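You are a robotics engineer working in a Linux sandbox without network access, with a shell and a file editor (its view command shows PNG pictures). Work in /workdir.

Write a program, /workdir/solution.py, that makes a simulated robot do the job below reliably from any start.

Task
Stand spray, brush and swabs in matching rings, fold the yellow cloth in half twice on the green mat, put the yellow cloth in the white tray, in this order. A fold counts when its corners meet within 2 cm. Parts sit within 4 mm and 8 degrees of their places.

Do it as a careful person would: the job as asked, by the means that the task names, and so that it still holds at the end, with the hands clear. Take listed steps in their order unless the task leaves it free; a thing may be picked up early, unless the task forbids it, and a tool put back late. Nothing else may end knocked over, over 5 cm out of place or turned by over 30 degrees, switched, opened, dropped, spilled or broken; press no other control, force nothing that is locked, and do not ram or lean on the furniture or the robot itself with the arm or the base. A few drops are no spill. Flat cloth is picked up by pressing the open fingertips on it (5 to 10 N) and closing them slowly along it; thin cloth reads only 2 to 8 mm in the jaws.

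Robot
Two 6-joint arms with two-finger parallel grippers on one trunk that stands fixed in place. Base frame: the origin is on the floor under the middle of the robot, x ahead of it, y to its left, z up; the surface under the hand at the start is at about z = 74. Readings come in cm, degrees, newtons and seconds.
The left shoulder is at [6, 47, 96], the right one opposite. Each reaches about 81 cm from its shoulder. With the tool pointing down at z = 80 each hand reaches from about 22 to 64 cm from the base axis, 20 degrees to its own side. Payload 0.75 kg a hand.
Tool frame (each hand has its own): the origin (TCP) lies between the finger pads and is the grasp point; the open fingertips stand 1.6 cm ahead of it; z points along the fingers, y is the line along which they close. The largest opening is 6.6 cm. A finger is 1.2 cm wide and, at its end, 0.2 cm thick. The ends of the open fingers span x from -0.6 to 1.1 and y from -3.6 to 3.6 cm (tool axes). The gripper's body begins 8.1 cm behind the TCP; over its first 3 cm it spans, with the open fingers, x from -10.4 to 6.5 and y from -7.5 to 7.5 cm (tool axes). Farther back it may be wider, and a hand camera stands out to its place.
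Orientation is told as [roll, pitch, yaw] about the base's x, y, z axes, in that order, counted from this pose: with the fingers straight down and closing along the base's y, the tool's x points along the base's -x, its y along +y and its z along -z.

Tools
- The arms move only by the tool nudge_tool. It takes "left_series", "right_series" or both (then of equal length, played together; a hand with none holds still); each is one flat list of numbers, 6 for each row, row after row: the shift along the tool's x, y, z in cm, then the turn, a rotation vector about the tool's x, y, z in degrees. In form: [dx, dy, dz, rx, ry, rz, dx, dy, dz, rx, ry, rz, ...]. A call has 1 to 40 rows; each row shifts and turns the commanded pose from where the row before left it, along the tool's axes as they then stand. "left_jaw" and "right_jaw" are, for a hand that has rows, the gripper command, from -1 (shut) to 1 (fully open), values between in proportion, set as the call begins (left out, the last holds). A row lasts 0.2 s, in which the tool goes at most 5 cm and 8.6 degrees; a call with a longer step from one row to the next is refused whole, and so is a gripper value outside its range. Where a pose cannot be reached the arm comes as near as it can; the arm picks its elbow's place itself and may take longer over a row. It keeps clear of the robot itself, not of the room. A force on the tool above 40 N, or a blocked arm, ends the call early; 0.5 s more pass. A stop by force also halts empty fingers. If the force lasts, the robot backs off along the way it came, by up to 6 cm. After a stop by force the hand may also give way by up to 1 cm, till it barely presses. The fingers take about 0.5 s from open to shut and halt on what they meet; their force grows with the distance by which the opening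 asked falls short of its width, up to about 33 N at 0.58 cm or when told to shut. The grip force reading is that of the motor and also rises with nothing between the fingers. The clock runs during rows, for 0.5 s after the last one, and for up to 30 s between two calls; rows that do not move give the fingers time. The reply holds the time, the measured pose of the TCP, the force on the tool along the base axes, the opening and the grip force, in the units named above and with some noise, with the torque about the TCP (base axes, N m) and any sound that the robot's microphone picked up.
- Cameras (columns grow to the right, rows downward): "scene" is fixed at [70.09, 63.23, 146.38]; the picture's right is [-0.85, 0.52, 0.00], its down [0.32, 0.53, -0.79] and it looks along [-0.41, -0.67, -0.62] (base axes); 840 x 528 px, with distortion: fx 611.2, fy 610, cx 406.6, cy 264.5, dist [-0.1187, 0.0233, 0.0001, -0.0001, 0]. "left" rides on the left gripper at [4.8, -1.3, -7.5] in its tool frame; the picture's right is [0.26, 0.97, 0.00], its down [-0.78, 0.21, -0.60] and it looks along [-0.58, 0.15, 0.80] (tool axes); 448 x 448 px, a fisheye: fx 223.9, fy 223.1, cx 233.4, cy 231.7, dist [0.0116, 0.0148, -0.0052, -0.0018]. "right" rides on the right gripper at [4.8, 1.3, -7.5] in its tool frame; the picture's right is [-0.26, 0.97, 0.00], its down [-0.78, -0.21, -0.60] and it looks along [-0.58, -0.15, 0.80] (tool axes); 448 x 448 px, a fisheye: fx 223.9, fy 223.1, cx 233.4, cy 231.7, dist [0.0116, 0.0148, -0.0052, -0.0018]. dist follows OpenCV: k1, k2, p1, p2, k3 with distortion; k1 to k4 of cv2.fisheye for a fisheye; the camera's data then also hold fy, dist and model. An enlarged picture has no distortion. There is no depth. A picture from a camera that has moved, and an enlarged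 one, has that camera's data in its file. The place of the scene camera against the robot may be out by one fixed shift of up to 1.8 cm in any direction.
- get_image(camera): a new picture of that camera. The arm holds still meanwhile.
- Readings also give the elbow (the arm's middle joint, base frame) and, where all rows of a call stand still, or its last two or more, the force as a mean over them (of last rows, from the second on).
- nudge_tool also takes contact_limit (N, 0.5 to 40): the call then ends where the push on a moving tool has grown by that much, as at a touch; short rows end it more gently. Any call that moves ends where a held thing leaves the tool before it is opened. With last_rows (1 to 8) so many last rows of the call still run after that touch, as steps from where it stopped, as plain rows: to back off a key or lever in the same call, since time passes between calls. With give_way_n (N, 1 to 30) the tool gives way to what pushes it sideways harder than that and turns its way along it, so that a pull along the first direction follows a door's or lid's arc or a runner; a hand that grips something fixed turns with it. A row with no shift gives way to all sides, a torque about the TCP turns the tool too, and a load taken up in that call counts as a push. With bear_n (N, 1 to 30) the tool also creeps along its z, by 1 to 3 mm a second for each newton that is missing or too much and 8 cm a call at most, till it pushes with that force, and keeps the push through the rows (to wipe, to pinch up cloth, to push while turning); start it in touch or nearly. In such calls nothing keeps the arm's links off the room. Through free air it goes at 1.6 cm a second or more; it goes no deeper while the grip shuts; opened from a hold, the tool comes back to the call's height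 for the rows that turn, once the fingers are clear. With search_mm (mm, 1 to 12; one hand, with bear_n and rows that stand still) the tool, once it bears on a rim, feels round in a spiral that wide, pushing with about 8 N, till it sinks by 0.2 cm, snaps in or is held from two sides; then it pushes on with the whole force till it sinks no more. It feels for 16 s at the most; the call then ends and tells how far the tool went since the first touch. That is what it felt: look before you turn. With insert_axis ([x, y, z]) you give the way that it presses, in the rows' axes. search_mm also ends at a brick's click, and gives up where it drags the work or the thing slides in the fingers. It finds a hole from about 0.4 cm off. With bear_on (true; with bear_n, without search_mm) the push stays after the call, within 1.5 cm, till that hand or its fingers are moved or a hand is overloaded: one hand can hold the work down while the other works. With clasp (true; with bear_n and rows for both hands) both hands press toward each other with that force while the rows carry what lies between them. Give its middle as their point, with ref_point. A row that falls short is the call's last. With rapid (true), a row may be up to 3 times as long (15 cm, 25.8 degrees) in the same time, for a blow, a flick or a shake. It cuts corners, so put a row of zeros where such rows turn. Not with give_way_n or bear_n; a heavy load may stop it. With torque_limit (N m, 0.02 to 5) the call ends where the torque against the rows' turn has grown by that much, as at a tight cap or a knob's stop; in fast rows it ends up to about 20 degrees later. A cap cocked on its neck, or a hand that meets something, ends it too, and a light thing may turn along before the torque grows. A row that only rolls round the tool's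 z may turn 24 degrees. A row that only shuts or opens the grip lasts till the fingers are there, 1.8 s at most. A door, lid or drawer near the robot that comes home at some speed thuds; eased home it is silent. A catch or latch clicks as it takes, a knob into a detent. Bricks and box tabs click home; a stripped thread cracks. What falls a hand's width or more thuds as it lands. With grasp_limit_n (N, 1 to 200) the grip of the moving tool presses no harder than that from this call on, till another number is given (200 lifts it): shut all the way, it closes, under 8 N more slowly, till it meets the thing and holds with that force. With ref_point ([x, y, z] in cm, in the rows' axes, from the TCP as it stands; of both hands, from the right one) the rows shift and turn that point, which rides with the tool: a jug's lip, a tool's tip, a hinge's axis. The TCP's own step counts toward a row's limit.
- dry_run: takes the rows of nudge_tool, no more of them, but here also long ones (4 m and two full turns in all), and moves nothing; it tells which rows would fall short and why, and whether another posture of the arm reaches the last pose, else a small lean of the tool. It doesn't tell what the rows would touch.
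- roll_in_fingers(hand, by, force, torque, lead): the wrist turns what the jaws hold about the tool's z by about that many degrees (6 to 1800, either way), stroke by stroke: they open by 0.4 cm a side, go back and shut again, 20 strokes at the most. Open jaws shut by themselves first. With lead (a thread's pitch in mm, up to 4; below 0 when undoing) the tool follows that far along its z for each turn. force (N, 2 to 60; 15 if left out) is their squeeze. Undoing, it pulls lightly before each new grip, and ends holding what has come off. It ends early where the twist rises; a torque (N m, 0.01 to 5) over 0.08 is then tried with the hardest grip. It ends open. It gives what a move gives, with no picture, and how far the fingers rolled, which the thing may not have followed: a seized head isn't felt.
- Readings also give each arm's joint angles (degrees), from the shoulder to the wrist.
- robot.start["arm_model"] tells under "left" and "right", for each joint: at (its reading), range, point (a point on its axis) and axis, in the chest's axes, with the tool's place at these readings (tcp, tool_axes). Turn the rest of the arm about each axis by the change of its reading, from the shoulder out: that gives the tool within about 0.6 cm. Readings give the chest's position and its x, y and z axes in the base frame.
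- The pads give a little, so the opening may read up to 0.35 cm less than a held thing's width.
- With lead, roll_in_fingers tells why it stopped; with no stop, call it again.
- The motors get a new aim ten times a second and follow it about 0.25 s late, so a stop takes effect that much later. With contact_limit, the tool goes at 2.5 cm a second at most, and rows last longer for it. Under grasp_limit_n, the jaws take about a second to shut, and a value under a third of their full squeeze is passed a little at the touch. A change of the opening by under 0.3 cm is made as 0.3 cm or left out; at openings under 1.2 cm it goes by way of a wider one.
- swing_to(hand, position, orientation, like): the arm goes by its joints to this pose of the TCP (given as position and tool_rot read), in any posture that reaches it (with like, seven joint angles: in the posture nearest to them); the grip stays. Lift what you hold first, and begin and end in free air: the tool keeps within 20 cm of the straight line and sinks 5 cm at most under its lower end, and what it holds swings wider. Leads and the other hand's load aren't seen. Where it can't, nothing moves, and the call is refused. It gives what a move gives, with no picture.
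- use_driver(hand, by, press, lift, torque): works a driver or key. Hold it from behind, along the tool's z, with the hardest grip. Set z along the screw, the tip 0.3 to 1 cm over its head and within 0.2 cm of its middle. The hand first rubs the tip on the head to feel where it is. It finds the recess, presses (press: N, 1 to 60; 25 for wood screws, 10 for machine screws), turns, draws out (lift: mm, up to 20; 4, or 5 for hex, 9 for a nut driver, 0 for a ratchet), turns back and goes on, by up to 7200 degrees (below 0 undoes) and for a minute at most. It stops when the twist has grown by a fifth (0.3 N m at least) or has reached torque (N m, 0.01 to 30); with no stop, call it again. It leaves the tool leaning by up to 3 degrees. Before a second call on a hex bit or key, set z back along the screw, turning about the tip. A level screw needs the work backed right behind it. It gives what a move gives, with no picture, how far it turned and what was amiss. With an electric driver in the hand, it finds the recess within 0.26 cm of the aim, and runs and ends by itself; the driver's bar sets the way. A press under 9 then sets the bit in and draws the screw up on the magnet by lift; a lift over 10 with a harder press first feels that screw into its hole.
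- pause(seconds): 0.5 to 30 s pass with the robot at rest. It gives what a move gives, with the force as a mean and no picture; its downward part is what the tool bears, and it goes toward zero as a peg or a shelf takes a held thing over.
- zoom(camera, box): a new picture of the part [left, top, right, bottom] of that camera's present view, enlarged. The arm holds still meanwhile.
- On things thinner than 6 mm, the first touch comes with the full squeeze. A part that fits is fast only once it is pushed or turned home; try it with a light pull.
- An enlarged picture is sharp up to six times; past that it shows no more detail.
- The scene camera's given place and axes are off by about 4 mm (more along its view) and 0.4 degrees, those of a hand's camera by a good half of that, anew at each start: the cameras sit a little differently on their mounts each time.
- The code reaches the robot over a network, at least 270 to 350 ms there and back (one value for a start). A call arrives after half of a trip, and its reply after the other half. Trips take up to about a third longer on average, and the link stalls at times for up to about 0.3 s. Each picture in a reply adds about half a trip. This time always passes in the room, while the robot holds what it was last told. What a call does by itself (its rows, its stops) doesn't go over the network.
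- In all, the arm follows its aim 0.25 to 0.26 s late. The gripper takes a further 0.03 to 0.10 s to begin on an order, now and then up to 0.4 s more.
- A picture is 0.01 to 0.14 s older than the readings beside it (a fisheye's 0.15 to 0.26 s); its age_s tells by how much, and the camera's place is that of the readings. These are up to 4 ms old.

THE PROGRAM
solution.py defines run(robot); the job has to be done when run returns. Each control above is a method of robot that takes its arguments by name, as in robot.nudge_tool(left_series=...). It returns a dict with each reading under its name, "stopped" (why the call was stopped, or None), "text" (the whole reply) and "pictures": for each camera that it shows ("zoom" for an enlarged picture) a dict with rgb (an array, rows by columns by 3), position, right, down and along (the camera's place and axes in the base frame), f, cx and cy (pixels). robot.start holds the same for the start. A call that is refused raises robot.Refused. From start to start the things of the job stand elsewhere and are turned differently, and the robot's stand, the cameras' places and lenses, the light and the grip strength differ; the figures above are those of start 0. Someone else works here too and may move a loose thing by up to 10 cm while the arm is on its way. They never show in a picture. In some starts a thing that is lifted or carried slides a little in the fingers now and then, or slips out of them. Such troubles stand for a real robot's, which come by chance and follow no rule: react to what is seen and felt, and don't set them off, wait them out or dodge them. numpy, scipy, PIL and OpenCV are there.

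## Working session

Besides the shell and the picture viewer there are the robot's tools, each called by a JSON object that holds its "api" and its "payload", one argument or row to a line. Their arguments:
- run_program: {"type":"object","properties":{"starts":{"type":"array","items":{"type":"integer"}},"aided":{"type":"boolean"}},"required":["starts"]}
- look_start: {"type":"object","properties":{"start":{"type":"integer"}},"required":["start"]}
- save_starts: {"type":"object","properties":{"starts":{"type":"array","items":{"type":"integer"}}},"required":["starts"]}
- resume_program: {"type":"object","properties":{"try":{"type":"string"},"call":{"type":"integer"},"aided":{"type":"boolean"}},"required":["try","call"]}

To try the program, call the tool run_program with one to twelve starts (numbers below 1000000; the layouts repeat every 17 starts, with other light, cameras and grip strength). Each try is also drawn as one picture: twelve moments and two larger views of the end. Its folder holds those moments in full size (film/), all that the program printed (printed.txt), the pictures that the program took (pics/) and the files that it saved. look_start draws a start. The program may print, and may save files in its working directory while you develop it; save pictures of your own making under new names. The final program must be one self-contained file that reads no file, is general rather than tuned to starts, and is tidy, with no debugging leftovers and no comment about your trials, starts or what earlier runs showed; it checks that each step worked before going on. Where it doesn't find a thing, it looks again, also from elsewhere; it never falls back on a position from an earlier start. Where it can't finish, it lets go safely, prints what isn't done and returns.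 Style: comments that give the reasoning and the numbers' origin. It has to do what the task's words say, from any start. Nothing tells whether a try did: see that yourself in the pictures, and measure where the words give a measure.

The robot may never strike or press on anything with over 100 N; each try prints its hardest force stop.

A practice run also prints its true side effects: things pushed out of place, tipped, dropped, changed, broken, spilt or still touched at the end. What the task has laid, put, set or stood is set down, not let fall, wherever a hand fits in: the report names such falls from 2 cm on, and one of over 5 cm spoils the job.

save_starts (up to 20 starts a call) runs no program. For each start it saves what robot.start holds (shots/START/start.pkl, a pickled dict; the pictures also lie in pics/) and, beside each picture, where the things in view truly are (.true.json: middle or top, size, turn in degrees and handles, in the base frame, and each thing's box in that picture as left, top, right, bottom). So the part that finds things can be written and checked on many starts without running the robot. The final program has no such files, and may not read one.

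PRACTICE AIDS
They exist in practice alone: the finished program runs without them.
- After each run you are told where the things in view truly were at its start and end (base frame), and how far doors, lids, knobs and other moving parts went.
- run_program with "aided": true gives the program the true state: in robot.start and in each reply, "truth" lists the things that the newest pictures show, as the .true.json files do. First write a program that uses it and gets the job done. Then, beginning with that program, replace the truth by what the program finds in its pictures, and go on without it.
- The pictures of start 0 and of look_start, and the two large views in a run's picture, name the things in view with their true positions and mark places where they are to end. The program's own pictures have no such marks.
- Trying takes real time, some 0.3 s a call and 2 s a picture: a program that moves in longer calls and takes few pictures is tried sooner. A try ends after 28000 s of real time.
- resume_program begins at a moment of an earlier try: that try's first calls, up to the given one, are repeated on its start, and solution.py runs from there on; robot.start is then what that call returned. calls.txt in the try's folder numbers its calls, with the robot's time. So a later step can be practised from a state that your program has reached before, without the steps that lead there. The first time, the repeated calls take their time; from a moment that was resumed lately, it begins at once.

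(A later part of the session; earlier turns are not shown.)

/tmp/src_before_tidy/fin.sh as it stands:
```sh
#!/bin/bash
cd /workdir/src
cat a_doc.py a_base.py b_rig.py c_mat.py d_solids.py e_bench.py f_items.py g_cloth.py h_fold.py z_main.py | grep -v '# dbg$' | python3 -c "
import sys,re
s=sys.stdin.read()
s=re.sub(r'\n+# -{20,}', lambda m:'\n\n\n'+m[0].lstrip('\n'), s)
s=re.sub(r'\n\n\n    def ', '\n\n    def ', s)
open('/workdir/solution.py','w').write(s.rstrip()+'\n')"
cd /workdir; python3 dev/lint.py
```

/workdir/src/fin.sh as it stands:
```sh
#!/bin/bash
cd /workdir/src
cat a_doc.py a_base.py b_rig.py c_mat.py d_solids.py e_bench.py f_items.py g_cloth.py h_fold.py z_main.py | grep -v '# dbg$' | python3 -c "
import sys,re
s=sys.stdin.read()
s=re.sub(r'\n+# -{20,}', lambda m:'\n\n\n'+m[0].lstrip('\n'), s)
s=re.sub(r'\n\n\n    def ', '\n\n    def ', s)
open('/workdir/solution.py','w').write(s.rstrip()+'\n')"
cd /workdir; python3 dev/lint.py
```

```bash
cd /workdir/src; cat h_fold.py
```

```text
def CORNERS(rig, look=True):  # dbg
    if look and LOG.truth: rig.look()  # dbg
    return np.array(TRUE('yellow cloth')) if LOG.truth else np.zeros((4, 3))  # dbg
def STACK(rig, tag, a, look=True):  # dbg
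    k = CORNERS(rig, look)[[0, 3, 2, 1]]; d = (k - k[0]) @ np.array([a, np.cross(a, UP), UP]).T  # dbg
    P(tag, 'a', d[1:, 0].round(1), 'b', d[1:, 1].round(1), 'z', d[2:, 2].round(1), 'max %.1f' % max(length(p - q) for p in k for q in k), 'c0', k[0]); return d  # dbg
# ---------------------------------------------------------------- folding the cloth and putting it away

HALF_CLOTH = 16.15   # the cloth is 32.3 cm square
MEET, UNSURE = 2.0, 0.2   # the task's measure for the corners of a fold, and how well the pictures tell it
# The first nip is made this far beyond the middle line. The top layer then ends short, where its corners
# show against the bottom layer and it can be drawn exactly to its place; a long one would hide it.
OFF_MIDDLE = 1.45   # from 1.0 to 1.9 the ridge rises alike, and leaves the top layer 2.7 cm short (measured)
NIP = 4.4            # from 3.8 cm apart the fingers may raise no ridge, from 5 cm one beside their middle
# The first fold's top layer is left ASIDE to the right, and SLACK short at its right end. Drawn any farther, it
# would turn the spine up there, and the pinch for the second fold could miss the inner layer.
ASIDE, SLACK = 0.3, 0.4
INNER = 0.75   # the inner layer takes the shorter way round the second crease, and ends so far beyond the outer one
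DRIFT = 0.45   # the half that is swung round draws the corner under it toward the robot by this much (measured)
# The swung half is let go this much short. An edge that curls up in the air falls out by up to 1.6 cm, and
# a stroke can draw a layer on but not push it back.
RESERVE = 0.7
SWING_END = MAT_TOP + 3.3   # the tips' height at the end of the second fold: over the ridge that the first nip left


class Folder(Fingers):
    def see(self, layers):
        """The cloth's outline, from both hands' cameras and the scene camera, nearer or higher if need be."""
        bench, rig = self.bench, self.rig
        for ahead, height in ((-7 if layers > 1 else -11, 20), (-14, 28), (2, 24)):
            bench.travel({hand: hand.within_reach((bench.mat.middle + [ahead, 15 * hand.side, height], tool_axes(0)))
                          for hand in rig.hands}, jaws={hand: 0 for hand in rig.hands}, step=4.0)
            views = [bench.locate(hand) for hand in rig.hands] + [rig.look()]
            outline = cloth_outline(views, bench.mat, MAT_TOP + layers * LAYER)
            if outline is not None:
                LOG.keep('see', *views); P('SEE', layers, Sheet(outline).size, Sheet(outline).middle[:2], round(bearing(Sheet(outline).away), 1))  # dbg
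                return Sheet(outline), views
        raise Trouble("the yellow cloth was not found")

    def watch(self, hand, corner, side):
        """Post a hand's camera over a far corner and a little outside it, from where the layers' edges show."""
        self.bench.travel({hand: hand.within_reach((corner + [5, 6 * side, 16], tool_axes(0)))},
                          jaws={hand: 0}, step=4.0)
        return self.bench.locate(hand)

    # ---- The first fold. The far corners lie at the end of the arms' reach, so the cloth is taken by its
    # middle line instead: it hangs in two halves, and is laid down toward the robot.

    def nip_stance(self, hand, corners, rim):
        """The stance across the middle of a side edge, as near to that edge as the things in the tray allow."""
        along = unit(corners[1] - corners[0])
        out, middle = np.cross(UP, along) * hand.side, corners.mean(0) + along * OFF_MIDDLE
        middle = middle + along * V['bias'][int(hand.side < 0)]  # dbg
        for inset in np.arange(1.3, 5, 0.3):
            spot = middle + out * ((rim - middle) @ out - inset) - along * NIP / 2
            t = Touch(hand, at_height(spot, MAT_TOP + LAYER), along, -90 * hand.side, 8)   # the task's 5 to 10 N
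            room = clearance(t.pose(t.middle(NIP), t.axes), NIP, self.bench.obstacles())
            if room > 1.3:
                break
        P('  stance', hand.name, round(inset, 1), round(room, 1), t.lean)  # dbg
        return t

    def nip(self, sheet, hands, height):
        """Nip the cloth at some hands' side edges, after a look from a height. Returns the touches that hold it."""
        sides = [[0, 3] if hand.side > 0 else [1, 2] for hand in hands]
        rims = [sheet.rim(sheet.corners[side].mean(0), sheet.left * hand.side) for hand, side in zip(hands, sides)]
        stances = list(map(self.nip_stance, hands, sheet.corners[sides, :], rims))
        # From right above the nip, the near corners would lie at the very rim of the pictures.
        views = self.hover(stances, NIP, UP * height - sheet.away * 2.5, shut=True)
        touches = []
        for hand, side, rim, view in zip(hands, sides, rims, views):
            corners = [outermost(view, sheet.corners[k], sum(sheet.normals[k]), 2.0) for k in side]
            LOG.keep('hover1_' + hand.name, view)  # dbg
            rim = rim_in(view, rim, sheet.left * hand.side, 1.5)
            if rim is None or corners[0] is None or corners[1] is None:   # the cloth isn't where it was seen
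                P('UNSEEN', hand.name, rim, corners)  # dbg
                return []
            touches.append(self.nip_stance(hand, np.array(corners) - tips_error(view, hand.pose), rim))
        self.press(touches, NIP)
        self.gather(touches)
        self.lift(touches, 1.5)
        for t in touches: P('NIP', t.hand.name, NIP, round(V['bias'][int(t.hand.side < 0)] + t.miss, 2), t.hand.opening)  # dbg
        return [t for t in touches if t.holds]

    def take_by_the_middle(self):
        """The touches of the left and right hand. One that has caught the cloth waits while the other tries again."""
        held = []
        for height in (7, 7, 9, 7, 11, 9):
            if not held:
                sheet, _ = self.see(1)
            held += self.nip(sheet, [hand for hand in self.rig.hands if hand not in hands_of(held)], height)
            V['bias'] = V['bias'] * 0  # dbg
            if len(held) == 2:
                return sorted(held, key=lambda t: -t.hand.side)
        raise Trouble("the cloth could not be picked up by its middle")

    def first_fold(self):
        mat = self.bench.mat
        touches = self.take_by_the_middle()
        away, left = heading(mat.yaw), heading(mat.yaw + 90)
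        start = {t: t.point for t in touches}
        middle, span = sum(start.values()) / 2, level(start[touches[0]] - start[touches[1]])
        yaw = wrap(bearing(left) - bearing(span))
        # The tips come down 1.5 cm within the mat's near edge, and as far to the right as lets a leaning finger
        # clear the tray's corner: there the right hand can follow all of the second fold.
        laid = mat.middle - away * 19.3 - left * np.clip(mat.middle[1] - 1, 0, 1.9) + UP * 0.6
        # The longer half hangs 15.5 cm below the tips. Setting out 5 cm beyond that draws both halves out straight.
        hung = laid + away * (15.5 + 5.0) + UP * (15.5 + 2)

        def lifted(t, share):
            return at_height(start[t], start[t][2] + share * (hung - start[t])[2]), t.axes

        def carried(t, share):
            rotation = turn(UP * yaw * share)
            point = middle + (hung - middle) * share + rotation @ span * t.hand.side / 2
            return at_height(point, hung[2]), rotation @ t.axes

        def lowered(t, share):
            point = hung + level(laid - hung) * share + UP * (laid - hung)[2] * share ** 1.4
            return point + left * length(span) / 2 * t.hand.side, turn(UP * yaw) @ t.axes

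        self.follow(touches, lifted, np.linspace(0.2, 1, 5))
        self.follow(touches, carried, np.linspace(0.2, 1, 5), 1.5)
        self.follow(touches, lowered, np.linspace(0, 1, 13)[1:])
        P('LAID', [t.hand.opening for t in touches])  # dbg
        self.let_go(touches)

    def lips(self, sheet, hand, wide):
        """The top corner at a hand's end of the first fold, and the spine there. None if the corner doesn't show.

        Also returns how far that corner lies inside and short of the bottom one, and the fold's excess width.
        """
        out, away, corner = sheet.left * hand.side, sheet.away, sheet.corners[3 if hand.side > 0 else 2]
        close = self.rig.enlarge(hand, self.watch(hand, corner, hand.side), [corner - out - away * 2.5], 7)
        top, bottom = top_corner(close, corner - away * 1.5, out, away), outermost(close, corner, out + away, 3.0)
        LOG.image(close.rgb, 'lip'); LOG.keep('lip_' + hand.name, close, corner=corner, out=out, away=away)  # dbg
        if top is None or bottom is None:
            P('  lips', hand.name, None)  # dbg
            return None

        def rim(way):
            guess = sheet.rim(corner - out * 3.5 - away * 8, way)
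            seen = rim_in(wide, guess, way, 1.5)
            return guess if seen is None else seen

        within, short = max((bottom - top) @ out, 0), (bottom - top) @ away + 0.1   # the nap blurs the corner's tip
        lip, spine = rim(away), rim(-away)
        c = CORNERS(self.rig); k = 3 if hand.side > 0 else 2; P('  lips', hand.name, (np.array([sheet.left, sheet.away]) @ (c[k] - c[3 - k])).round(1), np.round([within, short, 2 * ((lip - spine) @ away - HALF_CLOTH - 0.1), 0], 1))  # dbg
        return top, spine, within, short, (lip - spine) @ away - HALF_CLOTH - 0.1   # the crease bulges by 0.1 cm

    def square_up(self):
        """Check the first fold, and slide its top layer to rights. Returns the cloth as it then lies."""
        ease = 0
        for rounds_left in range(7, -1, -1):
            sheet, views = self.see(2)
            ends = [self.lips(sheet, hand, view) for hand, view in zip(self.rig.hands, views)]
            if any(end is None for end in ends):
                continue
            tops, spines, within, short, wider = map(np.array, zip(*ends))
            # A spine that curls over at the right end makes the fold look narrow; the layer then needs more ease.
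            curls = wider[1] < -1.1
            ease = 0.2 if curls else ease
            # A top layer that is too long hides the bottom one, but it makes the fold wider by half of its excess.
            # The nip's ridge takes up some 1.3 cm of that excess, and a width within 0.5 cm of right tells nothing.
            beyond = np.where(short > 0.45, np.minimum([0, SLACK + ease] - short, 0), (2 * wider + 1.3) * (wider > 0.5))
            if curls and short[1] < 0.7:   # taut, the curl keeps the inner layer out of the next pinch: stroke it back
                P('STANDS')  # dbg
                beyond[1] = 0.1
            miss = within[0] - within[1] - ASIDE - ease
            good = -0.7 < min(beyond) and max(beyond) <= 0 and abs(miss) < 0.45
            if good or (rounds_left < 3 and max(np.hypot(beyond, miss)) < 1.5):
                return sheet
            # The cloth buckles ahead of a finger, so it is always drawn from the side that it is to go to.
            if max(beyond) > 0:
                # Too far back does no harm: a layer that falls short can be drawn exactly to its place.
                strokes = {hand: (spine + sheet.away * (excess + 2.5), -sheet.away * (excess + 1))
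                           for hand, spine, excess in zip(self.rig.hands, spines, beyond) if excess > 0}
            else:
                # The cloth is no true square: as it is drawn out, the top layer slides to the right by an eighth of
                # the way. Drawn sideways, it also turns, so that its leading corner loses a third of the way.
                miss -= np.mean(beyond) / 8
                turned = miss - 0.5 * (beyond[0] - beyond[1])
                strokes = {hand: (top - (sheet.left * hand.side + sheet.away) * 3,
                                  sheet.left * miss + sheet.away * (max(turned * hand.side, 0) / 3 - excess))
                           for hand, top, excess in zip(self.rig.hands, tops, beyond)}
            P('DRAG1', *[h.name[0] + str((np.array([sheet.left, sheet.away]) @ s[1]).round(1)) for h, s in strokes.items()])  # dbg
            self.drag(strokes, MAT_TOP + 2 * LAYER)
        raise Trouble("the corners of the first fold don't meet")

    # ---- The second fold. The right hand takes the right end of the spine, where it gets both layers. It
    # turns that corner over along a diagonal, and then swings it round to the left end of the spine, so that
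    # the crease rolls on to the middle line and the free corners follow, drawn out flat.

    def pinch(self, hand, find_rim, rim, out, layers, depth, roll, force):
        """Pinch all layers at a folded edge: one fingertip pins them, the other sweeps in over the mat.

        Returns the touch; None if the edge isn't where it was seen, or wasn't caught.
        """
        z = MAT_TOP + layers * LAYER * 0.8
        opening = (depth + 1.2) / np.cos(np.radians(roll))   # the outer tip lands 1.2 cm beside the cloth
        t = Touch(hand, at_height(rim - out * depth, z), out, 0, force, roll)
        view, = self.hover([t], opening)
        seen = find_rim(view)
        LOG.keep('hover_' + hand.name, view); P('  rim', None if seen is None else (seen - rim)[:2])  # dbg
        if seen is None:
            return None
        t.spot = at_height(seen - out * depth, z)
        self.press([t], opening)
        self.sweep([t], opening)
        self.lift([t], 1.0)
        P('PINCHED', t.lean, hand.opening, 'd %.1f' % ((seen - t.spot) @ out))  # dbg
        return t if t.holds else None

    def second_fold(self):
        rig = self.rig
        for _ in range(4):
            sheet = self.square_up()
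            a, b = sheet.left, sheet.away
            spine = sheet.rim(sheet.middle, -b)
            left_end, right_end = (spine + a * ((sheet.rim(spine + b * 4, way) - spine) @ a) for way in (a, -a))
            out = -unit(a + b)

            def corner(view):
                """Where the two edges cross, less the 0.5 cm by which the cloth is rounded off there."""
                side, near = rim_in(view, right_end + b * 3.5, -a, 2.5), rim_in(view, right_end + a * 3.5, -b, 2.5)
                return None if side is None or near is None else side + b * ((near - side) @ b) - out * 0.5

            whole = self.watch(rig.left, sheet.corners[3], 1)
            bottom = outermost(rig.enlarge(rig.left, whole, [sheet.corners[3]], 6), sheet.corners[3], a + b, 2.0)
            c0 = CORNERS(rig)  # dbg
            # A steep roll gets the outer finger under the corner, so that it doesn't draw the bottom layer in.
            t = bottom is not None and self.pinch(rig.right, corner, right_end - out * 0.5, out, 2, 1.8, 30, 4)
            c = CORNERS(rig) - c0; P('SHEAR', (1.8, 2, 30, 4), (np.array([a, b]) @ c[1]).round(1), (np.array([a, b]) @ c[2]).round(1), (np.array([a, b]) @ (c0[2] - c0[1])).round(1))  # dbg
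            if t:
                break
        else:
            raise Trouble("the cloth could not be gripped for the second fold")

        self.steer(t, self.swing(t, level(left_end + right_end) / 2, a), whole, bottom, a, b)
        if not t.holds:
            raise Trouble("the cloth slipped out of the fingers in the second fold")
        self.shift([t], UP * (MAT_TOP + 1.8 - t.point[2]), 0.5)
        self.let_go([t])
        self.bench.park(rig.right)
        self.even_up(bottom, a, b)

    def swing(self, t, hinge, a):
        """Turn the gripped corner over and swing it round the middle of the spine. Returns the hand's last axes."""
        grip, low, high = level(t.spot), t.point[2], MAT_TOP + 2.3   # the tips keep the pinched corner over the cloth

        def image(angle):
            """The grip mirrored in a crease at an angle to the middle line, with slack at first and a pull at last."""
            normal = turn(-UP * angle) @ a
            return grip + normal * (2 * (hinge - grip) @ normal + np.interp(angle, [0, 45], [0.8, -1.0]))

        def over(t, x):
            share = (1 - np.cos(np.pi * x)) / 2
            height = low + (high - low) * share + 6 * np.sin(np.pi * x)
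            return grip + (image(45) - grip) * share + UP * height, t.rolled(t.roll * (1 - share), share)

        def swung(t, angle):
            height = high + (SWING_END - high) * smooth_step((20 - angle) / 14)
            # The lean that reach asks for would hold the free corner up in the air; this tilt lets it down.
            tilt = turn(a * 18 * smooth_step((40 - angle) / 25))
            return image(angle) + UP * height, tilt @ turn(UP * (90 - 2 * angle)) @ t.rolled(0, 1)

        # The top half lands up to 4 degrees ahead of the hand, and can be drawn on but not pushed back.
        self.follow([t], over, np.linspace(0.05, 1, 20))
        self.follow([t], swung, np.linspace(43, 5.5, 20))
        return swung(t, 5.5)[1]

    def steer(self, t, axes, whole, bottom, a, b):
        """Draw the held half on till its corners lie on the bottom one, as the left hand's camera shows them."""
        skew = 0
        for _ in range(8):
            corners = self.stack_corners(self.rig.left, whole, bottom - a, a, b)
            if corners is None:
                break
            top, leftmost, farthest = (corner - bottom for corner in corners)
            # A pinch that took more of the outer layer lets the inner one peep out at the far side. That one
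            # can't be moved afterwards but the top one can, so then it is the inner corner that is placed.
            if farthest @ b > 0.25:
                skew = (farthest - top) @ b
            further = max(skew - 0.5, 0)
            # The two upper corners are to lie on either side of the two lower ones, of which one has drifted.
            inner = leftmost @ a if leftmost @ a > 0.35 else top @ a + max(INNER - further, 0)
            short, beyond = -(top @ a + inner) / 2 - RESERVE, top @ b + further + DRIFT
            P('  top', np.round([top @ a, top @ b, leftmost @ a, skew], 1))  # dbg
            if short < 0.5 and abs(beyond) < 0.5:
                break
            # The corner goes up to 1.6 times as far as the hand. The top half pivots at the crease's far
            # end: what the corner lies too far away, a turn takes back.
            short, beyond = np.clip(short, 0, 3), np.clip(beyond, -2, 2)
            axes = turn(-UP * np.degrees(0.6 * beyond / HALF_CLOTH)) @ axes
            goal = at_height(t.point + 0.6 * (a * short - (a + b) * beyond), SWING_END)
            self.rig.move({t.hand: [t.within_reach(goal, axes)]}, step=0.5, hold=1)

    def stack_corners(self, hand, whole, guess, a, b):
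        """Of the twice folded cloth's corners, the top one and those farthest out along a and b; or None."""
        for guess in (guess, guess - a * 4 + b * 2):   # the second is where a top half ends that lags
            close = self.rig.enlarge(hand, whole, [guess], 6.5)
            top = top_corner(close, guess, a, b)
            LOG.keep('top', close, bottom=guess + a); LOG.image(close.rgb, 'top'); STACK(self.rig, 'TOP', a)  # dbg
            if top is not None:
                outer = [outermost(close, top + way * 2.5, way + (a + b), 5.0) for way in (a, b)]
                if outer[0] is not None and outer[1] is not None:
                    return top, *outer
        return None

    def gape(self, hand, corner, a, b):
        """The top one of the four corners, and how far apart they lie."""
        for aside in (0, 0.5, 1.0, 1.5):
            corners = self.stack_corners(hand, self.watch(hand, corner + (a + b) * aside, 1), corner - a, a, b)
            if corners is not None:
                top, *outer = corners
                way = max((other - top for other in outer), key=length); P('EVEN', np.round([way @ a, way @ b, max(length(way) - 0.15, length(outer[0] - outer[1]))], 1))  # dbg
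                # An edge's shadow begins 0.15 cm within it.
                return top, max(length(outer - top).max() - 0.15, length(outer[0] - outer[1]))
        raise Trouble("the four corners of the cloth were not seen")

    def even_up(self, bottom, a, b):
        """Draw the top corner out to the bottom one, and check that all four meet."""
        for rounds_left in range(3, -1, -1):
            top, apart = self.gape(self.rig.left, bottom, a, b)
            # A stroke can only draw outward. It takes the two middle layers along by half of its length or more.
            short = sum(way * max((bottom - top) @ way, 0) for way in (a, b))
            if length(short) < 0.6 or not rounds_left:   # the way to the tray may set the top corner back by 0.9 cm
                break
            self.drag({self.rig.left: (top - (a + b) * 2.7, short)}, bottom[2] + 2 * LAYER)
        if apart > MEET + UNSURE:
            raise Trouble("the corners of the second fold don't meet")

    # ---- Into the tray. A folded cloth that hangs falls open, so it is drawn by its last fold, which holds
    # all four layers: along the mat, over the tray's wall and down into the well.

    def put_in_tray(self):
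        bench, rig, hand = self.bench, self.rig, self.rig.right
        # A steep roll gets the outer finger under the stack, so that no layer is drawn in more than the others.
        # If that catches nothing, the grip goes deeper and flatter.
        for depth, roll, force in ((1.3, 40, 4), (1.6, 30, 5), (2.0, 20, 6), (2.4, 12, 7), (2.9, 10, 7)):
            sheet, _ = self.see(4)
            if np.abs(sheet.size - HALF_CLOTH).max() > 4:   # the corners' 2 cm, and the creases' bulges
                raise Trouble("the cloth doesn't lie folded into a quarter")
            bench.park(rig.left)
            bench.find_tray()
            out, extent = -sheet.left, (sheet.outline - sheet.middle) @ sheet.away
            rim = sheet.rim(sheet.middle + sheet.away * (extent.max() + extent.min()) / 2, out)
            t = self.pinch(hand, lambda view: rim_in(view, rim, out, 2.0), rim, out, 4, depth, roll, force)
            if t is None:
                continue
            STACK(rig, 'GRIPPED', -out)  # dbg
            self.draw_in(t)
            self.let_go([t])
            a, b = heading(bench.tray.yaw + 90), heading(bench.tray.yaw)
            STACK(rig, 'TRAY', a)  # dbg
            if LOG.truth: P('well', (np.array(LOG.truth['yellow cloth']['centre']) - bench.tray.well)[:2], 'top', LOG.truth['yellow cloth']['top_z'], 'tray moved', (np.array(TRUE('white tray')[0]) - bench.tray.middle)[:2])  # dbg
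            if self.lies_in_well():
                corner = at_height(bench.tray.well + (a + b) * HALF_CLOTH / 2, TRAY_FLOOR + 2 * LAYER)
                if self.gape(hand, corner, a, b)[1] > MEET + UNSURE:
                    raise Trouble("the corners of the cloth have come apart on the way to the tray")
                return
        raise Trouble("the folded cloth could not be laid in the tray")

    def draw_in(self, t):
        tray = self.bench.tray
        onward = heading(tray.yaw - 90)
        # Half the folded cloth less what is gripped, and 0.4 cm more: a loose corner would ride up the near wall.
        end = at_height(tray.well + onward * 6.8, TRAY_FLOOR + 1.0)
        # The cloth trails its grip like a cart whose axle lies 11 cm behind. That point is led along a smooth
        # curve; the hand keeps ahead of it along the tangent. The last 16 cm, over the well, are straight.
        trail, straight, landing = 11, 16, 5
        first, last = level(t.spot - t.out * trail), level(end - onward * (trail + straight))
        third = length(last - first) / 3
        knots = np.array([first, first + t.out * third, last - onward * third, last])

        def axes(way, share):
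            """The roll goes over to -12 degrees, which keeps the outer finger off the tray's far wall."""
            return turn(UP * wrap(bearing(way) - bearing(t.out))) @ t.rolled(t.roll * (1 - share) - 12 * share, share)

        def drawn(t, x):
            weights = np.array([(1 - x) ** 2, 2 * x * (1 - x), x * x])
            way = unit(weights @ np.diff(knots, axis=0))
            point = weights @ (knots[:3] + x * np.diff(knots, axis=0))
            return at_height(point + way * trail, MAT_TOP + 3 + 4 * smooth_step(x / 0.9)), axes(way, x)

        def landed(t, rest):
            share = max(1 - rest / landing, 0)
            return end - onward * rest + UP * (MAT_TOP + 7 - end[2]) * (1 - share ** 1.4), axes(onward, 1)

        self.follow([t], drawn, np.linspace(0, 1, 17), 1.0)
        self.follow([t], landed, np.arange(straight)[::-1], 1.2)

    def lies_in_well(self):
        """Whether the middle of the well is covered, and no cloth hangs out over its walls."""
        bench, hand, tray = self.bench, self.rig.right, self.bench.tray
        bench.travel({hand: (at_height(tray.well, TABLE + 20), tool_axes(0))}, jaws={hand: 0})
        views = [bench.locate(hand), self.rig.look()]
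        grid = table_grid(tray.well, WELL_SIZE / 2 + 3, 0.5)
        off_middle = np.abs((grid - tray.well) @ turn(UP * tray.yaw))[:, :2].max(1)
        shares = []
        for points in (grid[off_middle < 6] + UP, grid[off_middle > WELL_SIZE / 2 + 1.5] + UP * 2):
            shown = np.array([view.shows(points) for view in views])
            yellow = np.array([is_yellow(view.colours(points)) for view in views])
            shares.append((yellow & shown).any(0).mean())
        P('IN WELL', np.round(shares, 2)); LOG.keep('well', *views, well=tray.well, yaw=tray.yaw)  # dbg
        return shares[0] > 0.8 and shares[1] < 0.03
```

```bash
cd /workdir/src; ./fin.sh; cd ..; wc -l solution.py; awk 'length>120' solution.py | head; grep -n "dbg\|LOG\|P(\|V\[" solution.py | head; cp solution.py /tmp/solution_101.py
```

```text
2156 lines
undefined []
unused []
unused attrs set()
local unused drawn {'t'}
local unused landed {'t'}
2155 solution.py
```

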